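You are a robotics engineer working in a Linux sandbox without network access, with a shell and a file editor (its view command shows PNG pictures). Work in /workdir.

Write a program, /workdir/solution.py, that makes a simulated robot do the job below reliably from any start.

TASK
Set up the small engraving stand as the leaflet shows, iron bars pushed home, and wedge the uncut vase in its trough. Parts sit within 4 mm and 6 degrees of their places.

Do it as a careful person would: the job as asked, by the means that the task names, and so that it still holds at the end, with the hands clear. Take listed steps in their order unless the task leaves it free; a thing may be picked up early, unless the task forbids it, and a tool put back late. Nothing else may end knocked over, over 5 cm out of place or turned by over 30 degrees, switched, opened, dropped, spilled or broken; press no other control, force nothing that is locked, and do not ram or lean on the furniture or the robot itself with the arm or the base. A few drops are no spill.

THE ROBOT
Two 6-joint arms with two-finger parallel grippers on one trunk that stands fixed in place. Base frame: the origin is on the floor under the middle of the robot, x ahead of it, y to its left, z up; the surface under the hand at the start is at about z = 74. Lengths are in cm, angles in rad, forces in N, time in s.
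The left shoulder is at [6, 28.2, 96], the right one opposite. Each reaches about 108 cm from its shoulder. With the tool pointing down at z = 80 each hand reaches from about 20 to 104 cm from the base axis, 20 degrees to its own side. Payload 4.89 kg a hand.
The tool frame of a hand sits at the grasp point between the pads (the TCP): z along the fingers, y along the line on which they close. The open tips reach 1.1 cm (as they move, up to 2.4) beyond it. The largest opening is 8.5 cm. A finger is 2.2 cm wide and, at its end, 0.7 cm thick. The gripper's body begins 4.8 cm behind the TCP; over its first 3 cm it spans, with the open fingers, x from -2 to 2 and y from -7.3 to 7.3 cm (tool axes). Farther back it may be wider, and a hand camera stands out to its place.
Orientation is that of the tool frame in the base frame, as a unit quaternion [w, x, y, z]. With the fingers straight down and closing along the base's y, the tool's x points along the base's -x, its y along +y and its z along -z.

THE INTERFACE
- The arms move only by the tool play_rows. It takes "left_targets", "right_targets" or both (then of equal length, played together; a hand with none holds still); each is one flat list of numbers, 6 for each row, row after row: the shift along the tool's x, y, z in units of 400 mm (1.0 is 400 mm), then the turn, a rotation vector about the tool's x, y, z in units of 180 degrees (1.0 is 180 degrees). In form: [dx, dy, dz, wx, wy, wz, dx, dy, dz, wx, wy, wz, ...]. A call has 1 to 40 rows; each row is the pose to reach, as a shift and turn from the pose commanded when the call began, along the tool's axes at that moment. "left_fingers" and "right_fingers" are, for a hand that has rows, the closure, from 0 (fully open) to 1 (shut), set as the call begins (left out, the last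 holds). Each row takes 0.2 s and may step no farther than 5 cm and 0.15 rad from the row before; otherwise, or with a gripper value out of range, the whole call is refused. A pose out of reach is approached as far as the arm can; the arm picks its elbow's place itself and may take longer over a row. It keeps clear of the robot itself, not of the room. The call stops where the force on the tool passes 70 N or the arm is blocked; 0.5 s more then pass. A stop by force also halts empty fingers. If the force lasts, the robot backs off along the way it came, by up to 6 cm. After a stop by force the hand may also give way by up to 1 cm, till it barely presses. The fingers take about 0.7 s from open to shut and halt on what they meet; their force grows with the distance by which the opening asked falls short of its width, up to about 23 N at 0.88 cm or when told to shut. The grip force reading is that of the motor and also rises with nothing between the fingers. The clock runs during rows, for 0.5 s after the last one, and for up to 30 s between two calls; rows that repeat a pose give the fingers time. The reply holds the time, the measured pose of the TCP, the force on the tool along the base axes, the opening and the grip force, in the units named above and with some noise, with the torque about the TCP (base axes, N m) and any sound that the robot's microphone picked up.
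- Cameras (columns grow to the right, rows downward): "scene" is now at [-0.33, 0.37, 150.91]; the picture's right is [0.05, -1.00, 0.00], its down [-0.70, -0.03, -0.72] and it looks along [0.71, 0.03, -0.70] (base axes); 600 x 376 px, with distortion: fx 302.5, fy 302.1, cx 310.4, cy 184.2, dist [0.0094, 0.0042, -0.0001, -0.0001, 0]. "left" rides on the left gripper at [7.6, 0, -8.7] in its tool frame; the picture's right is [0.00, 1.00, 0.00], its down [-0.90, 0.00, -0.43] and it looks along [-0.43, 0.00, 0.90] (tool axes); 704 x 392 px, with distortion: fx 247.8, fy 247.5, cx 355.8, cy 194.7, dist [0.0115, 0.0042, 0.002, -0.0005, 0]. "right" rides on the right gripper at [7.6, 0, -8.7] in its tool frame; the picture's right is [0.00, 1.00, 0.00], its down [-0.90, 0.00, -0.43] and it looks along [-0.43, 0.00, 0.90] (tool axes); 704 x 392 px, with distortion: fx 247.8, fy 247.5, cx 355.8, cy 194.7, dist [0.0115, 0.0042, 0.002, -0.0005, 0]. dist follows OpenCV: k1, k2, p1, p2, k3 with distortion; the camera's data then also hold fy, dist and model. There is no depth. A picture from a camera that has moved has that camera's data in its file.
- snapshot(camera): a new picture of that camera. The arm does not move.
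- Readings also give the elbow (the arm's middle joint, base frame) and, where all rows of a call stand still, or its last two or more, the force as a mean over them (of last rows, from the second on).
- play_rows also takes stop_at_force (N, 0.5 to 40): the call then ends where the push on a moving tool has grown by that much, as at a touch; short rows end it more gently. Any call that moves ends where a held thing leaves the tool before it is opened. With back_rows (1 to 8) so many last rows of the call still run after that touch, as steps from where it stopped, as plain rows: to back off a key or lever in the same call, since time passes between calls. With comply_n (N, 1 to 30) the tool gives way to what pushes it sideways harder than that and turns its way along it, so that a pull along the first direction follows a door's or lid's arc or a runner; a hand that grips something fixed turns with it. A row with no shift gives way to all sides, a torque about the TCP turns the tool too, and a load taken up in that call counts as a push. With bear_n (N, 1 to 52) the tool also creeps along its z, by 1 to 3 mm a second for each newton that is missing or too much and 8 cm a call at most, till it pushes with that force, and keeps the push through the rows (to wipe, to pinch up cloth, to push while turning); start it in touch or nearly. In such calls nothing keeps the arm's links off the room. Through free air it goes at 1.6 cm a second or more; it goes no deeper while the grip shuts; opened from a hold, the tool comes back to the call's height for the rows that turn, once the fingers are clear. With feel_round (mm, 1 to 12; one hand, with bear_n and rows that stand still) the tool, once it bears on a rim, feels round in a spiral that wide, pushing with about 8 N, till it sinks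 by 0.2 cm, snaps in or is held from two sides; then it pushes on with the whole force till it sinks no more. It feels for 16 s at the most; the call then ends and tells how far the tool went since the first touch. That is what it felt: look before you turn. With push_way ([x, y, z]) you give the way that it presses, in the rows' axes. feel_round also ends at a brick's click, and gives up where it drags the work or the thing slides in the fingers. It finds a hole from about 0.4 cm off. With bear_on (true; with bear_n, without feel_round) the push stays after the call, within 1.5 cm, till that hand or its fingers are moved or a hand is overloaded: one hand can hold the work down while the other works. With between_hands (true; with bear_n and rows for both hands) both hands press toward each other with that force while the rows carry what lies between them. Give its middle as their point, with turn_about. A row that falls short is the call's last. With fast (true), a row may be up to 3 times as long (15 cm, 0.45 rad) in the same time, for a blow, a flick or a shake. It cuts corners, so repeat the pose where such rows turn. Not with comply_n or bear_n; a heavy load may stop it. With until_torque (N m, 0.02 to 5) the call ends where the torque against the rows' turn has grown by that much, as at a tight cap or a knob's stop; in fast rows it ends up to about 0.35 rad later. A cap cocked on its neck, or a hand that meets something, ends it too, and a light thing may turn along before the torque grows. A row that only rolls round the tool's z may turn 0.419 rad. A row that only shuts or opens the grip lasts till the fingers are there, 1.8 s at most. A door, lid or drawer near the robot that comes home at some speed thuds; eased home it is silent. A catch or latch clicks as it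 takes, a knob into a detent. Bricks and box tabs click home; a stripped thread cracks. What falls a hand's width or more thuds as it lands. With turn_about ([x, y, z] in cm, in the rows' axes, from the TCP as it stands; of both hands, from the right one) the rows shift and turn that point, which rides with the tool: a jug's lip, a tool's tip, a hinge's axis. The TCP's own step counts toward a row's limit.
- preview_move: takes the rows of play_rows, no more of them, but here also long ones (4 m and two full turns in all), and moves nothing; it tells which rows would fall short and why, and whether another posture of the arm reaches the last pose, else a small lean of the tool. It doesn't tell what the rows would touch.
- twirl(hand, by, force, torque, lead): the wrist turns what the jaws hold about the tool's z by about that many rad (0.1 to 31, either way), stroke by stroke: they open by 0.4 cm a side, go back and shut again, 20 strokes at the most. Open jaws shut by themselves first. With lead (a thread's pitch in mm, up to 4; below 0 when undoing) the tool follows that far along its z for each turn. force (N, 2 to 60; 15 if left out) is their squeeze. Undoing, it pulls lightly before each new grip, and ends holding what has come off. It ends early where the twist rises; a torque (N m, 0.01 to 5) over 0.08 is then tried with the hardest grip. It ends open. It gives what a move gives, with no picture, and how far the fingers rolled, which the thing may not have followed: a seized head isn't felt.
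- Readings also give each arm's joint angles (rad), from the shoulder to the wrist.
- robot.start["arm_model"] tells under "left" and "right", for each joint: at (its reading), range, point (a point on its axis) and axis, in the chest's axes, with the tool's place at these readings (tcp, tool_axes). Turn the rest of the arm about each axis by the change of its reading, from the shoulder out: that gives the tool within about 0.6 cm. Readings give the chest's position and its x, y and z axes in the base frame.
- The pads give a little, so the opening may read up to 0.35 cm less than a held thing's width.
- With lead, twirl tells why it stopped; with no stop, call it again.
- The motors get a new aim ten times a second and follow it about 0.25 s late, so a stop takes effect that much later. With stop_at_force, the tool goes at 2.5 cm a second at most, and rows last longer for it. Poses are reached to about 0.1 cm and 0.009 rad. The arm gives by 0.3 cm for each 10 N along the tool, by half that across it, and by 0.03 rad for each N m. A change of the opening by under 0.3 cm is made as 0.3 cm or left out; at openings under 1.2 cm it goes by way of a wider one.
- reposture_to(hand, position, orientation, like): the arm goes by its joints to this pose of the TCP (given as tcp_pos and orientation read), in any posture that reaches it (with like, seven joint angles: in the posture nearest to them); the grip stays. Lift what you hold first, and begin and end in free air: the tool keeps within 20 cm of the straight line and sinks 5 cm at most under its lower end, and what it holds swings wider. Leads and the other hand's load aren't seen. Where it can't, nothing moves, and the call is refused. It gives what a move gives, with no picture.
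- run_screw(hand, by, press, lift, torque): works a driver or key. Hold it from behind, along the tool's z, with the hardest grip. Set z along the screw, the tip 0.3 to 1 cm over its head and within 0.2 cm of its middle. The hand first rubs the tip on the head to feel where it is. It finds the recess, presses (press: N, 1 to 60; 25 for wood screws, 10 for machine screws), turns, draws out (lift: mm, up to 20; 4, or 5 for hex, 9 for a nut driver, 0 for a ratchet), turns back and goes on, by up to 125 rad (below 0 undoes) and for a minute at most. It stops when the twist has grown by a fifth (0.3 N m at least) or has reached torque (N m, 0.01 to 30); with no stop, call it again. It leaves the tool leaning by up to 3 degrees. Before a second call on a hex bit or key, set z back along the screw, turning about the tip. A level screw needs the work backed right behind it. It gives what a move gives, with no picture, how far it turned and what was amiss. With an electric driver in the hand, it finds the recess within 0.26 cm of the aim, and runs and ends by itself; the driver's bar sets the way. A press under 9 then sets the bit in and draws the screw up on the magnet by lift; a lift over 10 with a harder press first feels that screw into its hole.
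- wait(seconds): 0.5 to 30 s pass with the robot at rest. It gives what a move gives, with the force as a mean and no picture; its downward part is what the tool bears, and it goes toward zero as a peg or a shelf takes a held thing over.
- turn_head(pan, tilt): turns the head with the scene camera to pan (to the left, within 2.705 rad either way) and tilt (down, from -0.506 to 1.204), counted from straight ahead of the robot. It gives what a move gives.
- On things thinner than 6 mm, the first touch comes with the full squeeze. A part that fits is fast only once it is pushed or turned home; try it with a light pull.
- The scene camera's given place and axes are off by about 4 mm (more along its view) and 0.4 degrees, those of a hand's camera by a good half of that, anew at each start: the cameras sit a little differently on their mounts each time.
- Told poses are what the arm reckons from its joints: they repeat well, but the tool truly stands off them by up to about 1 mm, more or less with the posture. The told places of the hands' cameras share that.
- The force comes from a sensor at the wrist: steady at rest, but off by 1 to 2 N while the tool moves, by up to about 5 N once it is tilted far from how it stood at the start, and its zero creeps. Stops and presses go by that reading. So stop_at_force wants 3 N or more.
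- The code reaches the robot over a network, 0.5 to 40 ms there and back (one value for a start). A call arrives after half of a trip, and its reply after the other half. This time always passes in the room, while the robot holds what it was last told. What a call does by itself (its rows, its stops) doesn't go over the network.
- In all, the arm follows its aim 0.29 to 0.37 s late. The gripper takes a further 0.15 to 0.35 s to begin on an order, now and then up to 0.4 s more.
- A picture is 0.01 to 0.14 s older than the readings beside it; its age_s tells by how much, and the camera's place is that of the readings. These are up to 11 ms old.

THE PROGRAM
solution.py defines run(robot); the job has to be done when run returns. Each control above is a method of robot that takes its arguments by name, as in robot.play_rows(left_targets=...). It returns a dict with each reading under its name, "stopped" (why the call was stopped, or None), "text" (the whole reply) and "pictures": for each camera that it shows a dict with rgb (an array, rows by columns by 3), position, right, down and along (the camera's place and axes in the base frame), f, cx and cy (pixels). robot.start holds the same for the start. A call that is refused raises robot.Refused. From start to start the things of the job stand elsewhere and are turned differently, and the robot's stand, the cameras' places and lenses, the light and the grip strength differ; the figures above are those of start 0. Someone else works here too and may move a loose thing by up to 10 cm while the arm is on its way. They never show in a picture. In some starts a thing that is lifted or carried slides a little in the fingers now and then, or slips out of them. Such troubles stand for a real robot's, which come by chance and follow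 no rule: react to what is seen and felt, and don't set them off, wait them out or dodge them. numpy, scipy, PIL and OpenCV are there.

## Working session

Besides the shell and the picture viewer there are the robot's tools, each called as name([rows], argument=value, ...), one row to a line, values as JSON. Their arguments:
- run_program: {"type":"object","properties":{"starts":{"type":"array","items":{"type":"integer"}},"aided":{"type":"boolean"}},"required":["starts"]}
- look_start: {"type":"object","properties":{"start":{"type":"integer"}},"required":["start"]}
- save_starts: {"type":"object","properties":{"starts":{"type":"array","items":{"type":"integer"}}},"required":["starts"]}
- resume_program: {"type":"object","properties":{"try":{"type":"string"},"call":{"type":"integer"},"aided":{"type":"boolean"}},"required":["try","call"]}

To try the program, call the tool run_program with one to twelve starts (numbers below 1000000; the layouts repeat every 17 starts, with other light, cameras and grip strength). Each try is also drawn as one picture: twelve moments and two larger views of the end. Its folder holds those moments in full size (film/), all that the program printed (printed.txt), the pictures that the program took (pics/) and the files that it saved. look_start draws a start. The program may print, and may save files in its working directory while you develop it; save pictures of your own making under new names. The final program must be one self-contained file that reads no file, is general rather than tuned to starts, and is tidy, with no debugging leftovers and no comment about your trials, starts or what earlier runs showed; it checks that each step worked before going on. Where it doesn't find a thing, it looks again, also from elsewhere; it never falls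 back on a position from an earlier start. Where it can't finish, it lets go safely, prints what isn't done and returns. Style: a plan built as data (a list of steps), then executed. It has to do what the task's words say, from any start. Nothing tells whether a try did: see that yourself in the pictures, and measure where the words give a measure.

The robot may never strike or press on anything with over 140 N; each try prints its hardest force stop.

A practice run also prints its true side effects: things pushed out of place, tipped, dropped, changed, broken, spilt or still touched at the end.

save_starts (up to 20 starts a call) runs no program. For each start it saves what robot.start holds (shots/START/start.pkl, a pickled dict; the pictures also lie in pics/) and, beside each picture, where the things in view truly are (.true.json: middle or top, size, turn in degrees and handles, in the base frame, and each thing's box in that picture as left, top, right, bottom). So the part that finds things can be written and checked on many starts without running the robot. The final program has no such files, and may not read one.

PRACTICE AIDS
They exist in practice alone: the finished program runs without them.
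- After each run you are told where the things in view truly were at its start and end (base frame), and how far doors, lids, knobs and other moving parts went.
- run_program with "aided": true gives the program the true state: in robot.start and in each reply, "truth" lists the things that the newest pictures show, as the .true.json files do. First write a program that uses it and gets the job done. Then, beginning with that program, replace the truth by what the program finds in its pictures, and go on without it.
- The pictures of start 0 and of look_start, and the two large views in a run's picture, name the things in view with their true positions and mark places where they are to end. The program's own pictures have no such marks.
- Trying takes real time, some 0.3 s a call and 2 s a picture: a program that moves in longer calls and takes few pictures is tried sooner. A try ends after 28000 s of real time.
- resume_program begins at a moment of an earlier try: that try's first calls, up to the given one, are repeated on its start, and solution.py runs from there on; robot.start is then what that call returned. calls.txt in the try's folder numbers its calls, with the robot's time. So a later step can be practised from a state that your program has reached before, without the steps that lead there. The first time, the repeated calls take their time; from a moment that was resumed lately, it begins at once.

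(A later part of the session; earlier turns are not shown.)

```bash
cd /workdir && cat src/a_geometry.py src/b_shapes.py
```

```text
"""Sets up the small engraving stand as its leaflet shows and wedges the uncut vase in the trough.

The parts are found by matching their shapes to pictures from the hand cameras.
Grips and paths are planned against what was found, and every step is checked by eye and by touch.
Lengths are in cm, forces in N, and a pose is a 4 x 4 matrix in the base frame.
"""
import itertools
from dataclasses import dataclass
from functools import cached_property

import cv2
import numpy as np
from scipy import ndimage
from scipy.spatial.transform import Rotation

TABLE = 74.0
X, Y, Z = np.eye(3)


class Trouble(Exception):
    """A step did not go as it should."""


# ---------------------------------------------------------------- poses


def make_pose(rotation=np.eye(3), position=(0, 0, 0)):
    rotation, position = np.asarray(rotation, float), np.asarray(position, float)
    pose = np.zeros(np.broadcast_shapes(rotation.shape[:-2], position.shape[:-1]) + (4, 4))
    pose[..., :3, :3], pose[..., :3, 3], pose[..., 3, 3] = rotation, position, 1
    return pose


def shift(x=0.0, y=0.0, z=0.0):
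    return make_pose(position=(x, y, z))


def spin(axis, radians):
    """Rotation matrices about one axis, for one angle or an array of them."""
    radians = np.asarray(radians, float)[..., None, None]
    cross = np.cross(np.eye(3), axis)
    return np.eye(3) + np.sin(radians) * cross + (1 - np.cos(radians)) * (cross @ cross)


def turn(axis, degrees):
    return make_pose(spin(axis, np.radians(degrees)))


def inverse(pose):
    return np.linalg.inv(pose)


def place(pose, points):
    """Points of a frame in its parent's axes; a stack of poses gives a stack of point sets."""
    return points @ np.swapaxes(pose[..., :3, :3], -1, -2) + pose[..., None, :3, 3]


def moved(pose, vector):
    return make_pose(pose[..., :3, :3], pose[..., :3, 3] + vector)


def nudged(pose, step):
    """The pose shifted by step[:3] and turned about its origin by step[3:], in the parent's axes."""
    return make_pose(Rotation.from_rotvec(step[..., 3:]).as_matrix() @ pose[:3, :3], pose[:3, 3] + step[..., :3])


def difference(pose, origin):
    """The step that nudges origin into pose."""
    rotation = Rotation.from_matrix(pose[:3, :3] @ origin[:3, :3].T).as_rotvec()
    return np.r_[pose[:3, 3] - origin[:3, 3], rotation]


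def apart(a, b):
    """Distance and angle in degrees between two poses."""
    step = difference(a, b)
    return np.linalg.norm(step[:3]), np.degrees(np.linalg.norm(step[3:]))


def unit(vectors):
    return vectors / np.maximum(np.linalg.norm(vectors, axis=-1, keepdims=True), 1e-9)


def dot(a, b):
    return (a * b).sum(-1)


def grid(*axes):
    return np.stack(np.meshgrid(*axes, indexing="ij"), -1)


def spread(points, count):
    """Some of the points, each as far as can be from those before it."""
    distance, chosen = np.linalg.norm(points - points.mean(0), axis=1), []
    for _ in range(count):
        chosen.append(points[distance.argmax()])
        distance = np.minimum(distance if len(chosen) > 1 else np.inf, np.linalg.norm(points - chosen[-1], axis=1))
    return np.array(chosen)


def climb(score, size, rounds=5, count=400):
    """Random search for the best step, in units of its expected size; score takes a stack of steps."""
    rng, best = np.random.default_rng(0), np.zeros((1, size))
    for width in 0.55 ** np.arange(rounds):
        steps = np.r_[best, best[rng.integers(len(best), size=count)] + width * rng.normal(size=(count, size))]
        scores = score(steps)
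        best = steps[np.argsort(-scores)[:5]]
    return best[0], scores.max()


# ---------------------------------------------------------------- blocks

FACES = [(0, 1, 2, 3), (4, 5, 6, 7), (0, 1, 5, 4), (3, 2, 6, 7), (0, 3, 7, 4), (1, 2, 6, 5)]
EDGES = [(sorted(set(FACES[f]) & set(FACES[g])), f, g)
         for f, g in itertools.combinations(range(6), 2) if f // 2 != g // 2]


def block(x, y, z, top_x=None, top_y=None):
    """The corners of a box, tapered if its top differs. A range is (low, high) or a half width."""
    def level(xs, ys, height):
        (x0, x1), (y0, y1) = [r if isinstance(r, tuple) else (-r, r) for r in (xs, ys)]
        return [(x0, y0, height), (x1, y0, height), (x1, y1, height), (x0, y1, height)]
    return np.array(level(x, y, z[0]) + level(top_x or x, top_y or y, z[1]), float)


def edge_points(corners, spacing):
    """Points all along the edges of some blocks."""
    points = [np.linspace(*c[ends], int(np.linalg.norm(c[ends[0]] - c[ends[1]]) / spacing) + 2)
              for c in corners for ends, _, _ in EDGES]
    return np.unique(np.concatenate(points).round(3), axis=0)


class Solid:
    """A union of blocks."""

    def __init__(self, corners):
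        self.corners = np.reshape(corners, (-1, 8, 3)).astype(float)
        faces = self.corners[:, FACES]
        normals = unit(np.cross(faces[:, :, 2] - faces[:, :, 0], faces[:, :, 3] - faces[:, :, 1]))
        middles = faces.mean(2)
        self.normals = normals * np.sign(dot(normals, middles - self.corners.mean(1)[:, None]))[..., None]
        self.offsets = dot(self.normals, middles)
        self.low, self.high = self.corners.min(1), self.corners.max(1)

    def distance(self, points, reach=3.0):
        """How far each point is from the solid (negative inside), up to reach."""
        flat = points.reshape(-1, 3)
        result = np.full(len(flat), float(reach))
        near = (self.low - reach < flat.max(0)).all(1) & (self.high + reach > flat.min(0)).all(1)
        for i in np.flatnonzero(near):
            heights = self.normals[i] @ flat.T - self.offsets[i][:, None]
            slabs = np.maximum(heights[::2], heights[1::2])
            outside = np.sqrt((np.maximum(slabs, 0) ** 2).sum(0))
            result = np.minimum(result, outside + np.minimum(slabs.max(0), 0))
        return result.reshape(points.shape[:-1])

    def hides(self, points, eye, swell=0.0):
        """Whether the solid, grown by swell, is in the way from each point to the eye."""
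        hidden = np.zeros(len(points), bool)
        if not len(points):
            return hidden
        low, high = np.minimum(points.min(0), eye) - 1, np.maximum(points.max(0), eye) + 1
        for i in np.flatnonzero((self.low < high).all(1) & (self.high > low).all(1)):
            start = self.normals[i] @ points.T - self.offsets[i][:, None] - swell
            end = (self.normals[i] @ eye - self.offsets[i] - swell)[:, None]
            crossing = start / np.where(start == end, 1e-9, start - end)
            enter = np.where(start > 0, np.where(end > 0, 2, crossing), 0).max(0)
            leave = np.where((start <= 0) & (end > 0), crossing, 1).min(0)
            hidden |= enter < leave
        return hidden


# ---------------------------------------------------------------- shapes


class Shape:
    """A thing made of blocks, each of some material, with holes cut in it.

    It can rest with any of the directions in rests downward, and looks the same after any of the turns in twins.
    """
    swell = -0.04

    def __init__(self, pieces, holes=(), rests=(-Z,), twins=(np.eye(4),), rounding=0.0, spacing=0.45):
        self.rests, self.twins = unit(np.array(rests, float)), np.array(twins)
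        self.materials = [material for material, _ in pieces]
        self.solid = Solid([corners for _, corners in pieces])
        self.holes = Solid(holes) if len(holes) else None
        self.points = edge_points(self.solid.corners, max(1.2, 2 * spacing))
        self.rounding, self.spacing = rounding, spacing
        self.radius = np.linalg.norm(self.points - self.points.mean(0), axis=1).max()
        self.edges = self.find_edges()

    @cached_property
    def template(self):
        """Points spread through the inside, their materials, and points in the air just around it."""
        low, high = self.solid.low.min(0), self.solid.high.max(0)
        points = np.random.default_rng(0).uniform(low - 1.2, high + 1.2, (30000, 3))
        distance = self.solid.distance(points)
        inside, outside = spread(points[distance < max(-0.2, 0.5 * distance.min())], 100), spread(points[(distance > 0.5) & (distance < 1)], 100)
        return inside, self.material_at(inside, cut=False), outside

    def material_at(self, points, cut=True):
        """The name of the material at each point, empty where there is air."""
        names = np.full(len(points), "", object)
        for material, corners in zip(self.materials, self.solid.corners):
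            names[Solid(corners).distance(points) < 0] = material
        if self.holes and cut:
            names[self.holes.distance(points) < 0] = ""
        return names

    def find_edges(self):
        """Rows of point, tangent and both face normals along the edges that show."""
        rows = []
        for solid in filter(None, (self.solid, self.holes)):
            for corners, normals in zip(solid.corners, solid.normals):
                for (i, j), f, g in EDGES:
                    length = np.linalg.norm(corners[j] - corners[i])
                    count = int(length / self.spacing) if length > 0.8 else 0
                    for share in np.linspace(0.3 / length, 1 - 0.3 / length, count):
                        rows.append([corners[i] + share * (corners[j] - corners[i]),
                                     unit(corners[j] - corners[i]), normals[f], normals[g]])
        rows = np.array(rows)
        signs = np.array([(1, 1), (1, -1), (-1, -1), (-1, 1)])
        around = np.array([self.material_at(rows[:, 0] + 0.06 * (a * rows[:, 2] + b * rows[:, 3])) for a, b in signs])
        filled = (around != "").T
        count, mixed = filled.sum(1), np.array([len(set(names)) > 2 for names in around.T])
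        facing = np.where((count == 1)[:, None], -signs[filled.argmax(1)], signs[filled.argmin(1)])
        surface = unit(((-filled.astype(int) @ signs)[:, :, None] * rows[:, 2:]).sum(1))
        rows[:, 2:] = np.where((count == 2)[:, None, None], surface[:, None], rows[:, 2:] * facing[:, :, None])
        keep = (count == 1) | ((count < 4) & mixed)
        self.convex = (count == 1)[keep]
        self.sunk = self.holes.distance(rows[keep, 0]) < 0.01 if self.holes else np.zeros(keep.sum(), bool)
        return rows[keep]

    def outline(self, eye):
        """Points and tangents of the edges seen from an eye in the shape's frame, and which lie on its contour."""
        points, tangents, first, second = np.moveaxis(self.edges, 1, 0)
        rays = unit(eye - points)
        facing = np.sort([dot(rays, first), dot(rays, second)], 0)
        contour = self.convex & (facing[0] < 0.05) & ~self.sunk
        seen = np.where(contour | self.sunk, facing[1] > 0.1, facing[0] > 0.15)
        outward = unit(first + second)
        across = unit(np.cross(tangents, rays))
        across *= np.sign(dot(across, outward))[:, None]
        bulge = np.where(contour[:, None], across, outward) - first - second
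        points = points + self.rounding * self.convex[:, None] * bulge
        seen &= ~self.solid.hides(points + 0.02 * outward + 0.3 * rays, eye, self.swell)
        return points[seen], np.cross(rays, across)[seen], across[seen], contour[seen]


class Lathed(Shape):
    """A thing turned about its z axis, given by a profile of (z, radius) and by its rims."""

    def __init__(self, material, profile, rims, rests):
        self.profile, self.rims = np.array(profile, float), rims
        half = np.array([(-1.12, 0), (-0.56, 0.97), (0.56, 0.97), (1.12, 0)])
        pieces = [(material, np.r_[np.c_[side * r0 * half, [z0] * 4], np.c_[side * r1 * half, [z1] * 4]])
                  for (z0, r0), (z1, r1) in zip(profile, profile[1:]) if z1 > z0 for side in (1, -1)]
        self.swell = -0.2 * self.profile[:, 1].max()
        super().__init__(pieces, rests=rests)

    def find_edges(self):
        """Rows of z, radius and slope along the profile."""
        return np.array([(z0 + share * (z1 - z0), r0 + share * (r1 - r0), (r1 - r0) / (z1 - z0))
                         for (z0, r0), (z1, r1) in zip(self.profile, self.profile[1:]) if z1 > z0
                         for count in [max(1, int((z1 - z0) / self.spacing))]
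                         for share in (np.arange(count) + 0.5) / count])

    def outline(self, eye):
        z, radius, slope = self.edges.T
        cosine = (radius + slope * (eye[2] - z)) / np.hypot(*eye[:2])
        z, radius, slope, cosine = [np.tile(a[np.abs(cosine) < 0.95], 2) for a in (z, radius, slope, cosine)]
        angle = np.arctan2(eye[1], eye[0]) + np.arccos(cosine) * np.repeat((1, -1), len(z) // 2)
        radial = np.c_[np.cos(angle), np.sin(angle), 0 * angle]
        points, across = [radius[:, None] * radial + z[:, None] * Z], [unit(radial - slope[:, None] * Z)]
        contour = [np.ones(len(z), bool)]
        for z, radius, side in self.rims:
            angle = np.linspace(0, 2 * np.pi, max(16, int(12 * radius)), endpoint=False)
            radial = np.c_[np.cos(angle), np.sin(angle), 0 * angle]
            rim = radius * radial + z * Z
            rays = unit(eye - rim)
            facing = np.sort([dot(rays, radial), side * rays[:, 2]], 0)
            normal = unit(np.cross(np.cross(Z, radial), rays))
            normal *= np.sign(dot(normal, radial + side * Z))[:, None]
            seen = (facing[1] > 0.05) & (facing[0] < 0.2)
            points, across, contour = points + [rim[seen]], across + [normal[seen]], contour + [seen[seen]]
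        points, across, contour = map(np.concatenate, (points, across, contour))
        seen = ~self.solid.hides(points, eye, self.swell)
        return points[seen], np.cross(unit(eye - points), across)[seen], across[seen], contour[seen]


def tenon(x, y, shoulder, end):
    """The two blocks of a light tenon with its chamfered end."""
    chamfer = end - 0.25 * np.sign(end - shoulder)
    inset = [(r[0] + 0.25, r[1] - 0.25) if isinstance(r, tuple) else r - 0.25 for r in (x, y)]
    return [block(x, y, (shoulder, chamfer)), block(x, y, (chamfer, end), *inset)]


def around(middle, half):
    return (middle - half, middle + half)


def of(material, blocks):
    return [(material, corners) for corners in blocks]


HALF_TURNS = [np.eye(4), turn(Z, 180)]
MORTISES = [(x, y) for x in (4.5, -4.5) for y in (8.5, -8.5)]

SHAPES = {
    "base": Shape([("walnut", block(7.0, 12.5, (0, 2.8))), ("white", block((-6.8, -4.6), 3.6, (2.6, 2.8)))],
                  [block(around(x, 0.85), around(y, 0.85), (1.0, 2.8)) for x, y in MORTISES]),
    "leg": Shape([("walnut", block(1.4, 1.4, (-4, 4)))] + of("pine", tenon(0.8, 0.8, 4, 5.6) + tenon(0.8, 0.8, -4, -5.6)),
                 rests=(-Z, -X), twins=[turn(Z, a) @ turn(X, b) for a in (0, 90, 180, 270) for b in (0, 180)], rounding=0.15),
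    "bearer": Shape(of("walnut", [block(1.6, 6.2, (-2.7, -0.3)), block(1.6, (2.9, 6.2), (-0.3, 2.4)),
                                  block(1.6, (-6.2, -2.9), (-0.3, 2.4)),
                                  block(1.6, (2.9, 6.2), (2.4, 2.7), top_y=(3.2, 6.2)),
                                  block(1.6, (-6.2, -2.9), (2.4, 2.7), top_y=(-6.2, -3.2))])
                    + [("pine", block(0.38, 0.38, (-0.3, 0.7)))],
                    [block(0.85, around(y, 0.85), (-2.7, -1)) for y in (4.5, -4.5)],
                    rests=(-Z, Z, X, Y), twins=HALF_TURNS, rounding=0.05),
    "plank": Shape([("pine", block(15.6, 2.8, (-2.1, 2.1)))],
                   [block(around(x, 0.75), 1.05, (0.2, 2.1)) for x in (13.5, -13.5)],
                   rests=(-Z, Z, Y), twins=HALF_TURNS, spacing=0.6),
    "bar": Lathed("iron", [(-8.75, 0.5), (-4.3, 0.5), (-4.3, 0.8), (-3.9, 0.8), (-3.9, 0.5), (8.25, 0.5), (8.75, 0.25)],
                  [(-8.75, 0.5, -1), (-4.3, 0.8, -1), (-3.9, 0.8, 1), (8.75, 0.25, 1)], rests=[(0, -1, 0.025)]),
    "cleat": Shape([("walnut", block(1.2, 2.4, (-1.5, 3.3)))] + of("walnut", tenon(0.7, 1.0, -1.5, -3.3)),
                   rests=(-Z, Z, X, Y), twins=HALF_TURNS, rounding=0.15),
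    "wedge": Shape([("red", block((-1.4, 0.4), 1.4, (-2.6, 4.4), top_x=1.4))]
                   + of("red", tenon((-1.1, 0.3), 1.0, -2.6, -4.4)),
                   rests=(-X, (7, 0, -1), Y, -Y, Z, -Z), rounding=0.05),
    "vase": Lathed("black", [(-12.05, 2.8), (-11.5, 2.8), (-10, 1.8), (2, 2.87), (3.9, 2.15), (5.5, 1.25), (9, 1.2),
                             (12.05, 2.9)], [(-12.05, 2.8, -1), (12.05, 2.85, 1)], rests=(-Y, -Z, Z)),
    "leaflet": Shape([("white", block((-9.6, -9.3), 21, (0, 26.5), top_x=(-0.2, 0.1)))], spacing=1.5),
    "leg rack": Shape([("beige", block((3.7, 7.3), (17.8, 40.2), (0, 1.95)))],
                      [block(around(5.5, 0.9), around(y, 0.9), (0.3, 1.95)) for y in (20, 26, 32, 38)], spacing=0.6),
    "small rack": Shape([("beige", block((-2.2, 10.2), (-22.9, -18.9), (0, 2.15)))],
                        [block(around(x, 1.1), around(-20.95, 0.8), (0.3, 2.15)) for x in (0.2, 7.8)], spacing=0.6),
    "tray": Shape(of("beige", [block((-15.8, -3.0), (24.3, 33.7), (0, 0.5)), block((-4.0, -3.0), (24.3, 33.7), (0.5, 1.8)),
                               block((-15.8, -14.8), (24.3, 33.7), (0.5, 1.8))]), spacing=0.6),
    "cradle": Shape([("beige", block((-16.5, 8.5), (-42.8, -36.2), (0, 0.5))),
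                     ("black", block((-16.5, -14.5), (-42.8, -36.2), (0.5, 2.2))),
                     ("black", block((6.5, 8.5), (-42.8, -36.2), (0.5, 2.2)))], spacing=0.6),
}
```

```bash
cd /workdir && cat src/c_views.py src/d_arms.py
```

```text
# ---------------------------------------------------------------- pictures

CONTRAST = np.array([[1 / 3, 1 / 3, 1 / 3], [3, -3, 0], [1, 1, -2]], np.float32)

# Mean and spread of log brightness, log red/green and log green/blue, all relative to the table.
MATERIALS = {
    "table": ((0.0, 0.0, 0.0), (0.3, 0.011, 0.016)),
    "shade": ((-0.8, -0.003, 0.012), (0.4, 0.018, 0.028)),
    "white": ((0.38, 0.028, -0.015), (0.13, 0.013, 0.028)),
    "beige": ((-0.25, 0.078, 0.055), (0.4, 0.014, 0.024)),
    "iron": ((-0.45, 0.038, 0.005), (0.28, 0.013, 0.02)),
    "walnut": ((-0.6, 0.175, 0.15), (0.38, 0.024, 0.036)),
    "pine": ((-0.05, 0.2, 0.25), (0.3, 0.025, 0.035)),
    "red": ((-0.45, 0.44, 0.15), (0.35, 0.07, 0.07)),
    "black": ((-1.25, 0.03, 0.08), (0.25, 0.06, 0.07)),
}
MATERIAL = {name: index for index, name in enumerate(MATERIALS)}
OTHER_COLOURS = 0.3
# What else a material may look like, by gloss, grain, print or shadow.
MAY_LOOK_LIKE = {
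    "table": {"shade": 1, "white": 0.7, "black": 0.4, "iron": 0.15},
    "white": {"beige": 0.6, "walnut": 0.5, "pine": 0.5, "iron": 0.4, "black": 0.4, "red": 0.4, "table": 0.1},
    "beige": {"black": 0.5, "iron": 0.3, "walnut": 0.1},
    "iron": {"white": 0.5, "black": 0.4, "beige": 0.1, "shade": 0.1},
    "walnut": {"pine": 0.55, "black": 0.5, "other": 0.4},
    "pine": {"walnut": 0.55, "other": 0.4},
    "red": {"walnut": 0.1, "black": 0.1},
    "black": {"iron": 0.7, "other": 0.7, "white": 0.5, "beige": 0.4, "walnut": 0.4, "pine": 0.3, "shade": 0.3},
}
LIKENESS = np.array([[1 if look == name else MAY_LOOK_LIKE.get(name, {}).get(look, 0) for look in [*MATERIALS, "other"]]
                     for name in MATERIALS], np.float32)


def materials_of(colours):
    """The chance of each material, and last of anything else, for colours given in units of the table's."""
    red, green, blue = np.moveaxis(np.log(colours + 0.1), -1, 0)
    features = (red + green + blue) / 3, red - green, green - blue
    odds = []
    for means, spreads in MATERIALS.values():
        distance = sum(((f - mean) / spread) ** 2 for f, mean, spread in zip(features, means, spreads))
        odds.append(((1 + distance / 7) ** 5 * float(16 * np.prod(spreads))) ** -1)
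    odds = np.stack(odds + [np.full_like(red, OTHER_COLOURS)], -1)
    return odds / odds.sum(-1, keepdims=True)


class Camera:
    """What has been learnt about a camera: how it truly sits on its mount, and the colour it gives the table."""

    def __init__(self, name):
        self.name, self.mount, self.white = name, np.eye(4), None


class View:
    """A picture freed of lens distortion, with its camera's pose and the pixels that the robot leaves clear."""

    def __init__(self, camera, picture, robot_hulls):
        self.camera, self.robot_hulls, self.slip = camera, robot_hulls, np.eye(4)
        axes = np.array([picture[key] for key in ("right", "down", "along")], float).T
        self.told = make_pose(Rotation.from_matrix(axes).as_matrix(), picture["position"])
        self.lens = np.array([[picture["f"], 0, picture["cx"]],
                              [0, picture.get("fy", picture["f"]), picture["cy"]], [0, 0, 1]], float)
        self.size = picture["rgb"].shape[1::-1]
        columns, rows = cv2.initUndistortRectifyMap(self.lens, np.array(picture.get("dist", [0] * 5), float),
                                                    None, self.lens, self.size, cv2.CV_32FC1)
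        self.rgb = cv2.remap(np.ascontiguousarray(picture["rgb"]), columns, rows, cv2.INTER_CUBIC,
                             borderMode=cv2.BORDER_REPLICATE)
        self.framed = (columns > 3) & (columns < self.size[0] - 4) & (rows > 3) & (rows < self.size[1] - 4)
        self.refresh()

    def refresh(self):
        self.locate()
        self.clear = self.framed & ~self.cover(self.robot_hulls, 4)

    def locate(self):
        self.pose = self.told @ self.camera.mount @ self.slip
        self.eye = self.pose[:3, 3]

    def project(self, points):
        """Pixels and depths of points."""
        local = (points - self.eye) @ self.pose[:3, :3]
        depth = np.maximum(local[..., 2], 0.05)
        return local[..., :2] / depth[..., None] * self.lens.diagonal()[:2] + self.lens[:2, 2], depth

    def cover(self, hulls, border=0):
        """The pixels covered by some convex point sets."""
        mask = np.zeros(self.size[::-1], np.uint8)
        for points in hulls:
            pixels, depth = self.project(points)
            if depth.max() > 1:
                hull = cv2.convexHull(np.round(8 * pixels.clip(-3e4, 3e4)).astype(np.int32))
                cv2.fillConvexPoly(mask, hull, 1, shift=3)
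        return cv2.dilate(mask, np.ones((2 * border + 1,) * 2, np.uint8)) > 0

    def shows(self, points):
        pixels, depth = self.project(points)
        column, row = np.moveaxis(np.round(pixels).clip(0, np.subtract(self.size, 1)).astype(int), -1, 0)
        return self.clear[row, column] & (depth > 3)

    def table_colours(self):
        """The pixels at a spread of points on the table."""
        points = grid(np.arange(58, 96, 1.5), np.arange(-56, 56, 1.5), [TABLE]).reshape(-1, 3)
        column, row = self.project(points[self.shows(points)])[0].round().astype(int).T
        return self.rgb[row, column]

    def colours(self, pixels):
        """The colours at an array of pixel rows, in units of the table's."""
        columns, rows = np.moveaxis(pixels.astype(np.float32), -1, 0)
        return cv2.remap(self.smooth, columns, rows, cv2.INTER_LINEAR, borderMode=cv2.BORDER_REPLICATE)

    @cached_property
    def smooth(self):
        return cv2.GaussianBlur(self.rgb / self.camera.white, (0, 0), 0.7)

    @cached_property
    def evidence(self):
        """How well each pixel suits each material, from 0 to 255."""
        return (materials_of(self.smooth) @ (255 * LIKENESS.T)).astype(np.uint8)

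    def suits(self, material, where=np.s_[:]):
        """How well pixels suit the materials that a rendering gives them."""
        return np.take_along_axis(self.evidence[where], material[where][..., None], -1)[..., 0] / np.float32(255)

    def render(self, bodies):
        """The depth of the nearest of the bodies at each pixel, and its material."""
        depth, material = np.full(self.size[::-1], 1e3, np.float32), np.zeros(self.size[::-1], np.uint8)
        for body in bodies:
            solid, local = body.shape.solid, inverse(body.pose) @ self.pose
            pixels, depths = self.project(body.corners)
            for i, name in enumerate(body.shape.materials):
                (left, top), (right, bottom) = np.clip([pixels[i].min(0), pixels[i].max(0) + 1], 0, self.size).astype(int)
                if left < right and top < bottom and depths[i].max() > 1:
                    planes = (solid.normals[i] @ local[:3, :3] @ np.linalg.inv(self.lens)).astype(np.float32)[..., None, None]
                    rows, columns = np.ogrid[top:bottom, left:right]
                    slopes = planes[:, 0] * columns.astype(np.float32) + (planes[:, 1] * rows.astype(np.float32) + planes[:, 2])
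                    meets = (solid.offsets[i] - solid.normals[i] @ local[:3, 3]).astype(np.float32)[:, None, None] / (slopes + 1e-9)
                    enter, leave = np.where(slopes < 0, meets, 0).max(0), np.where(slopes < 0, 1e3, meets).min(0)
                    window = np.s_[top:bottom, left:right]
                    hit = (enter < leave) & (enter < depth[window] + 0.01)
                    depth[window][hit], material[window][hit] = enter[hit], MATERIAL[name]
        return depth, material


def balance(views):
    """Takes the commonest colour on the table as each camera's white."""
    for camera in {view.camera for view in views}:
        logs = np.log(np.concatenate([v.table_colours() for v in views if v.camera is camera]) + 1.0)
        level = logs.mean(1, keepdims=True)
        tints = (logs - level)[level[:, 0] > np.median(level) - 0.3]
        tint = np.median(tints, 0)
        for width in (0.05, 0.03, 0.02, 0.02):
            tint = np.average(tints, 0, np.exp(-0.5 * ((tints - tint) ** 2).sum(1) / width ** 2) + 1e-9)
        plain = np.linalg.norm(logs - level - tint, axis=1) < 0.04
        camera.white = np.exp(tint + np.median(level[plain])).astype(np.float32)


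# ---------------------------------------------------------------- fitting shapes to edges


@dataclass(eq=False)
class Body:
    """A thing in the room. Its state is fixed, loose, held or seated."""
    kind: str
    pose: np.ndarray
    state: str = "loose"

    @property
    def shape(self):
        return SHAPES[self.kind]

    @property
    def corners(self):
        return place(self.pose, self.shape.solid.corners)

    @property
    def position(self):
        return self.pose[:3, 3]


def solid_of(bodies):
    return Solid(np.concatenate([np.zeros((0, 8, 3))] + [body.corners for body in bodies]))


class Edges:
    """A body's outline in one view, with the picture's edge strength on a short line across each of its points."""

    def __init__(self, body, view, others, reach):
        points, tangents, across, contour = body.shape.outline(place(inverse(body.pose), view.eye[None])[0])
        points, tangents, across = place(body.pose, points), tangents @ body.pose[:3, :3].T, across @ body.pose[:3, :3].T
        seen = view.shows(points)
        seen[seen] = ~others.hides(points[seen] + 0.5 * unit(view.eye - points[seen]), view.eye)
        self.body, self.view, self.points, self.contour = body, view, points[seen], contour[seen]
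        self.count = len(self.points)
        if not self.count:
            return
        pixels, depth = view.project(self.points)
        along = view.project(self.points + 0.15 * tangents[seen])[0] - pixels
        normal = unit(along)[:, ::-1] * (1, -1)
        normal *= np.sign(dot(normal, view.project(self.points + 0.15 * across[seen])[0] - pixels))[:, None]
        self.slope = np.stack([dot(normal, view.project(self.points + 0.01 * axis)[0] - pixels) / 0.01
                               for axis in (X, Y, Z)], 1)
        self.reach = int(np.clip(reach * view.lens[0, 0] / depth.mean(), 3, 45))
        steps = np.arange(-self.reach - 2, self.reach + 3)[:, None] * normal[:, None]
        lines = np.concatenate([(pixels + side * along)[:, None] + steps for side in (-1, 0, 1)])
        colours = view.colours(lines).reshape(3, self.count, -1, 3).mean(0)
        tones = colours @ CONTRAST.T
        level = (tones[:, 2:, 0] + tones[:, :-2, 0]) / 2
        self.strength = np.linalg.norm(tones[:, 2:] - tones[:, :-2], axis=2) / (level + 0.3)
        self.offsets = np.arange(-self.reach - 1, self.reach + 2)
        own = materials_of(colours) @ LIKENESS[[MATERIAL[name] for name in body.shape.materials]].max(0)
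        own = np.pad(ndimage.uniform_filter1d(own, 2, axis=1), ((0, 0), (1, 2)), "edge")
        inner, outer = own[:, :-5], own[:, 5:]
        self.fitting = np.where(self.contour[:, None], 0.1 + inner * (0.9 - 0.5 * outer), 0.1 + 0.4 * np.minimum(inner, outer))

    def motion(self, centre):
        """Pixels by which each point moves across its edge for a step about a centre."""
        return np.c_[self.slope, np.cross(self.points - centre, self.slope)]

    def match(self, expected, width):
        """The offset of the likeliest edge near the expected one for each point, and how much to trust it."""
        before, here, after = self.strength[:, :-2], self.strength[:, 1:-1], self.strength[:, 2:]
        peak = (here > before) & (here >= after)
        offsets = self.offsets[1:-1] + 0.5 * (before - after) / np.minimum(before - 2 * here + after, -1e-6) * peak
        trust = peak * self.fitting[:, 1:-1] * here ** 2 / (here ** 2 + 0.1 ** 2)
        likely = trust * np.sqrt(here) / (1 + ((offsets - expected[:, None]) / width) ** 2) ** 2
        best = np.arange(self.count), likely.argmax(1)
        found = offsets[best]
        return found, trust[best] / (1 + ((found - expected) / width) ** 2) ** 2

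    def score(self, shifts):
        """How well the outline lies on edges of the picture, for a stack of shifts of its points."""
        merit = self.fitting * self.strength / (self.strength + 0.25)
        merit = np.pad(merit, ((0, 0), (1, 1)), constant_values=0.3 * merit.mean())
        index = np.clip(np.round(shifts).astype(int) + self.reach + 2, 0, merit.shape[1] - 1)
        return merit[np.arange(self.count), index].sum(-1)


def freedom(across=1.0, up=1.0, tilt=10.0, yaw=10.0):
    """A basis of the steps that a body is expected to make, in cm and degrees."""
    return np.diag([across, across, up, *np.radians([tilt, tilt, yaw])])


def gather(body, views, bodies, reach):
    others = solid_of([b for b in bodies if b is not body])
    return [edges for edges in (Edges(body, view, others, reach) for view in views) if edges.count > 3]


def snap(body, basis, views, bodies):
    """Moves a body within its freedom to where its outline best meets the edges, however far they lie."""
    reach = 2 * (np.abs(basis[:3]).sum(1).max() + 0.5 * body.shape.radius * np.abs(basis[3:]).sum(1).max())
    found = gather(body, views, bodies, reach)
    if found:
        motions, count = [edges.motion(body.position) @ basis for edges in found], sum(edges.count for edges in found)
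        step, _ = climb(lambda steps: sum(edges.score(steps @ motion.T) for edges, motion in zip(found, motions))
                        / count - 0.003 * (steps ** 2).sum(1), basis.shape[1])
        body.pose = nudged(body.pose, basis @ step)


def adjust(freedoms, views, bodies, widths=(2.0, 1.2, 0.8), calibrate=False):
    """Moves bodies within their freedoms, the views a little and perhaps the cameras' mounts, till edges agree."""
    starts = {body: body.pose for body in freedoms}
    cameras = list({view.camera: None for view in views}) if calibrate else []
    things = list(freedoms) + views + cameras
    slot = {thing: slice(6 * i, 6 * i + 6) for i, thing in enumerate(things)}
    bases = {**freedoms, **{view: freedom(0.03, 0.03, 0.04, 0.04) for view in views},
             **{camera: freedom(0.25, 0.25, 0.25, 0.25) for camera in cameras}}
    state = np.zeros(6 * len(things))
    for camera in cameras:
        state[slot[camera]] = np.linalg.solve(bases[camera], difference(camera.mount, np.eye(4)))
    for width in widths:
        terms = []
        for edges in (e for body in freedoms for e in gather(body, views, bodies, 0.35 * width)):
            body, view = edges.body, edges.view
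            own = -(edges.motion(view.eye).reshape(-1, 2, 3) @ view.pose[:3, :3]).reshape(-1, 6)
            movers = [(body, edges.motion(body.position)), (view, own)] + [(view.camera, own)] * calibrate
            terms.append((edges, np.r_[tuple(slot[thing] for thing, _ in movers)],
                          np.hstack([motion @ bases[thing] for thing, motion in movers])))
        step = np.zeros_like(state)
        for _ in range(4):
            normal, pull = np.eye(len(state)), -state.copy()
            for edges, index, motion in terms:
                found, trust = edges.match(motion @ step[index], width)
                weighted = motion.T * trust / 1.2 ** 2
                normal[np.ix_(index, index)] += weighted @ motion
                pull[index] += weighted @ found
            step = np.linalg.solve(normal, pull)
        state += step
        for body in freedoms:
            body.pose = nudged(starts[body], bases[body] @ state[slot[body]])
        for camera in cameras:
            camera.mount = nudged(np.eye(4), bases[camera] @ state[slot[camera]])
        for view in views:
            view.slip = nudged(np.eye(4), bases[view] @ state[slot[view]])
            view.locate()


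def agreement(body, views, bodies):
    """The share of the body's visible outline that lies on fitting edges, and how many points that outline has."""
    found = gather(body, views, bodies, 0.3)
    trust = sum(edges.match(np.zeros(edges.count), 1.5)[1].sum() for edges in found)
    count = sum(edges.count for edges in found)
    return trust / max(count, 1), count


# ---------------------------------------------------------------- the arms

POINTING_DOWN = turn(Y, 180)
PALM = [block(2.0, 3.75, (-7.7, -4.8), top_y=2.6), block((-5.9, -3.0), 1.6, (-12.3, -8.2))]
HAND_BALLS = np.array([(0, 0, -9.5, 4.3), (0, 0, -13.5, 4.5), (0, 0, -18, 4.6), (8, 0, -9.5, 2.4), (5, 0, -11, 2.2)])


def tip_reach(gap):
    """How far the finger tips stand beyond the TCP at an opening."""
    return np.sqrt(5.714 ** 2 - (3.758 - (8.5 - gap) / 2) ** 2) - 3.205


def finger_blocks(gap):
    """Pads, fingers, knuckles and links of the gripper, in the tool frame."""
    pad, tip = gap / 2, tip_reach(gap)
    side = [block(1.1, (pad, pad + 1.35), (tip - 0.7, tip), top_y=(pad, pad + 0.7)),
            block(1.1, (pad, pad + 1.35), (tip - 3.0, tip - 0.7)),
            block(1.6, (pad, pad + 3.2), (tip - 4.2, tip - 3.0), 1.1, (pad, pad + 1.35)),
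            block(1.9, (1.0, 7.3), (-9.1, tip - 4.2), 1.6, (pad, pad + 3.2))]
    return side + [corners * (1, -1, 1) for corners in side]


def hand_balls(gap):
    """The hand as balls (x, y, z, radius) in the tool frame; those on the fingers are mere points."""
    points = edge_points(finger_blocks(gap) + PALM, 1.3)
    return np.r_[np.c_[points, np.zeros(len(points))], HAND_BALLS]


class Arm:
    """The build of one six-joint arm. Poses and joint angles may come in stacks."""

    def __init__(self, name, start):
        model = start["arm_model"][name]
        points, axes = np.array(model["point"]), np.array(model["axis"])
        self.name, self.sense = name, np.sign(axes[0, 2])
        self.limits = np.delete(model["range"], 2, 0) + (0.1, -0.1)
        self.limits[2, 0], self.limits[4] = 0.3, np.radians((25, 155))
        self.shoulder = np.array(start["chest position"]) + (*points[0, :2], points[1, 2])
        self.upper = np.linalg.norm(np.cross(points[3] - points[1], axes[1]))
        self.fore = np.linalg.norm(np.cross(points[4] - points[3], axes[1]))
        self.offset = (points[5] - points[0]) @ axes[1]
        self.wrist = abs((points[6] - points[5]) @ axes[5])
        self.hand = abs((model["tcp"] - points[5]) @ axes[6])

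    def orientation(self, joints):
        swing, lift, bend, pitch, lean, roll = np.moveaxis(joints, -1, 0)
        return (spin(Z, self.sense * swing) @ spin(Y, lift + bend - pitch)
                @ spin(X, self.sense * (np.pi / 2 - lean)) @ spin(Z, -self.sense * roll) @ POINTING_DOWN[:3, :3])

    def joints(self, poses):
        """Joint angles, elbow up, for tool poses; not a number where the arm does not reach."""
        wrist = poses[..., :3, 3] - self.hand * poses[..., :3, 2] - self.shoulder
        span = np.maximum(np.hypot(wrist[..., 0], wrist[..., 1]), 20)
        swing = np.arctan2(wrist[..., 1], wrist[..., 0]) - np.arcsin(self.offset / span)
        tool = spin(Z, -swing) @ poses[..., :3, :3]
        pitch = np.arctan2(-tool[..., 0, 2], -tool[..., 2, 2])
        lean = np.arcsin(np.clip(tool[..., 1, 2], -1, 1))
        out = np.sqrt(span ** 2 - self.offset ** 2) - self.wrist * np.cos(pitch)
        up = wrist[..., 2] + self.wrist * np.sin(pitch)
        cosine = (out ** 2 + up ** 2 - self.upper ** 2 - self.fore ** 2) / (2 * self.upper * self.fore)
        bend = np.arccos(np.clip(cosine, -1, 1))
        lift = np.arctan2(out, up) - np.arctan2(self.fore * np.sin(bend), self.upper + self.fore * cosine)
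        rest = spin(X, -lean) @ spin(Y, -pitch) @ tool @ POINTING_DOWN[:3, :3]
        roll = np.arctan2(rest[..., 1, 0], rest[..., 0, 0])
        joints = np.stack([self.sense * swing, lift, bend, lift + bend - pitch,
                           np.pi / 2 - self.sense * lean, -self.sense * roll], -1)
        within = ((joints > self.limits[:, 0]) & (joints < self.limits[:, 1])).all(-1) & (span > 25)
        return np.where(within[..., None], joints, np.nan)

    def balls(self, joints):
        """The links from the shoulder to the wrist as balls (x, y, z, radius)."""
        frame = spin(Z, self.sense * joints[..., 0])
        def pointing(angle):
            return frame[..., 0] * np.sin(angle)[..., None] + frame[..., 2] * np.cos(angle)[..., None]
        inward = self.offset * frame[..., 1]
        elbow = self.shoulder + self.upper * pointing(joints[..., 1])
        first = elbow + self.fore * pointing(joints[..., 1] + joints[..., 2])
        last = first + inward + self.wrist * pointing(joints[..., 1] + joints[..., 2] - joints[..., 3] + np.pi / 2)
        links = [(self.shoulder + inward, elbow + inward, 6, 7.0), (elbow, first, 7, 6.0),
                 (first, first + inward, 3, 6.5), (first + inward, last, 2, 6.5)]
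        centres = np.concatenate([np.linspace(a, b, count, axis=-2) for a, b, count, _ in links], -2)
        radii = np.concatenate([[radius] * count for _, _, count, radius in links])
        return np.concatenate([centres, np.broadcast_to(radii[:, None], centres.shape[:-1] + (1,))], -1)

    def line(self, start, end, step=4.5):
        """Rows from one pose to another: the TCP goes straight and the wrist turns as its joints would."""
        a, b = self.joints(start), self.joints(end)
        distance, angle = apart(start, end)
        small = angle < 20 or np.isnan(a + b).any()
        count = int(max(distance / step, angle / 7.5)) + 1
        while True:
            shares = np.arange(1, count + 1)[:, None] / count
            if small:
                turns = Rotation.from_rotvec(shares * difference(end, start)[3:]).as_matrix() @ start[:3, :3]
            else:
                turns = self.orientation(a + shares * (b - a))
            steps = Rotation.from_matrix(turns @ np.swapaxes(np.r_[[start[:3, :3]], turns[:-1]], 1, 2))
            if steps.magnitude().max() < 0.135:
                return make_pose(turns, start[:3, 3] + shares * (end[:3, 3] - start[:3, 3]))
            count += 1 + count // 4
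```

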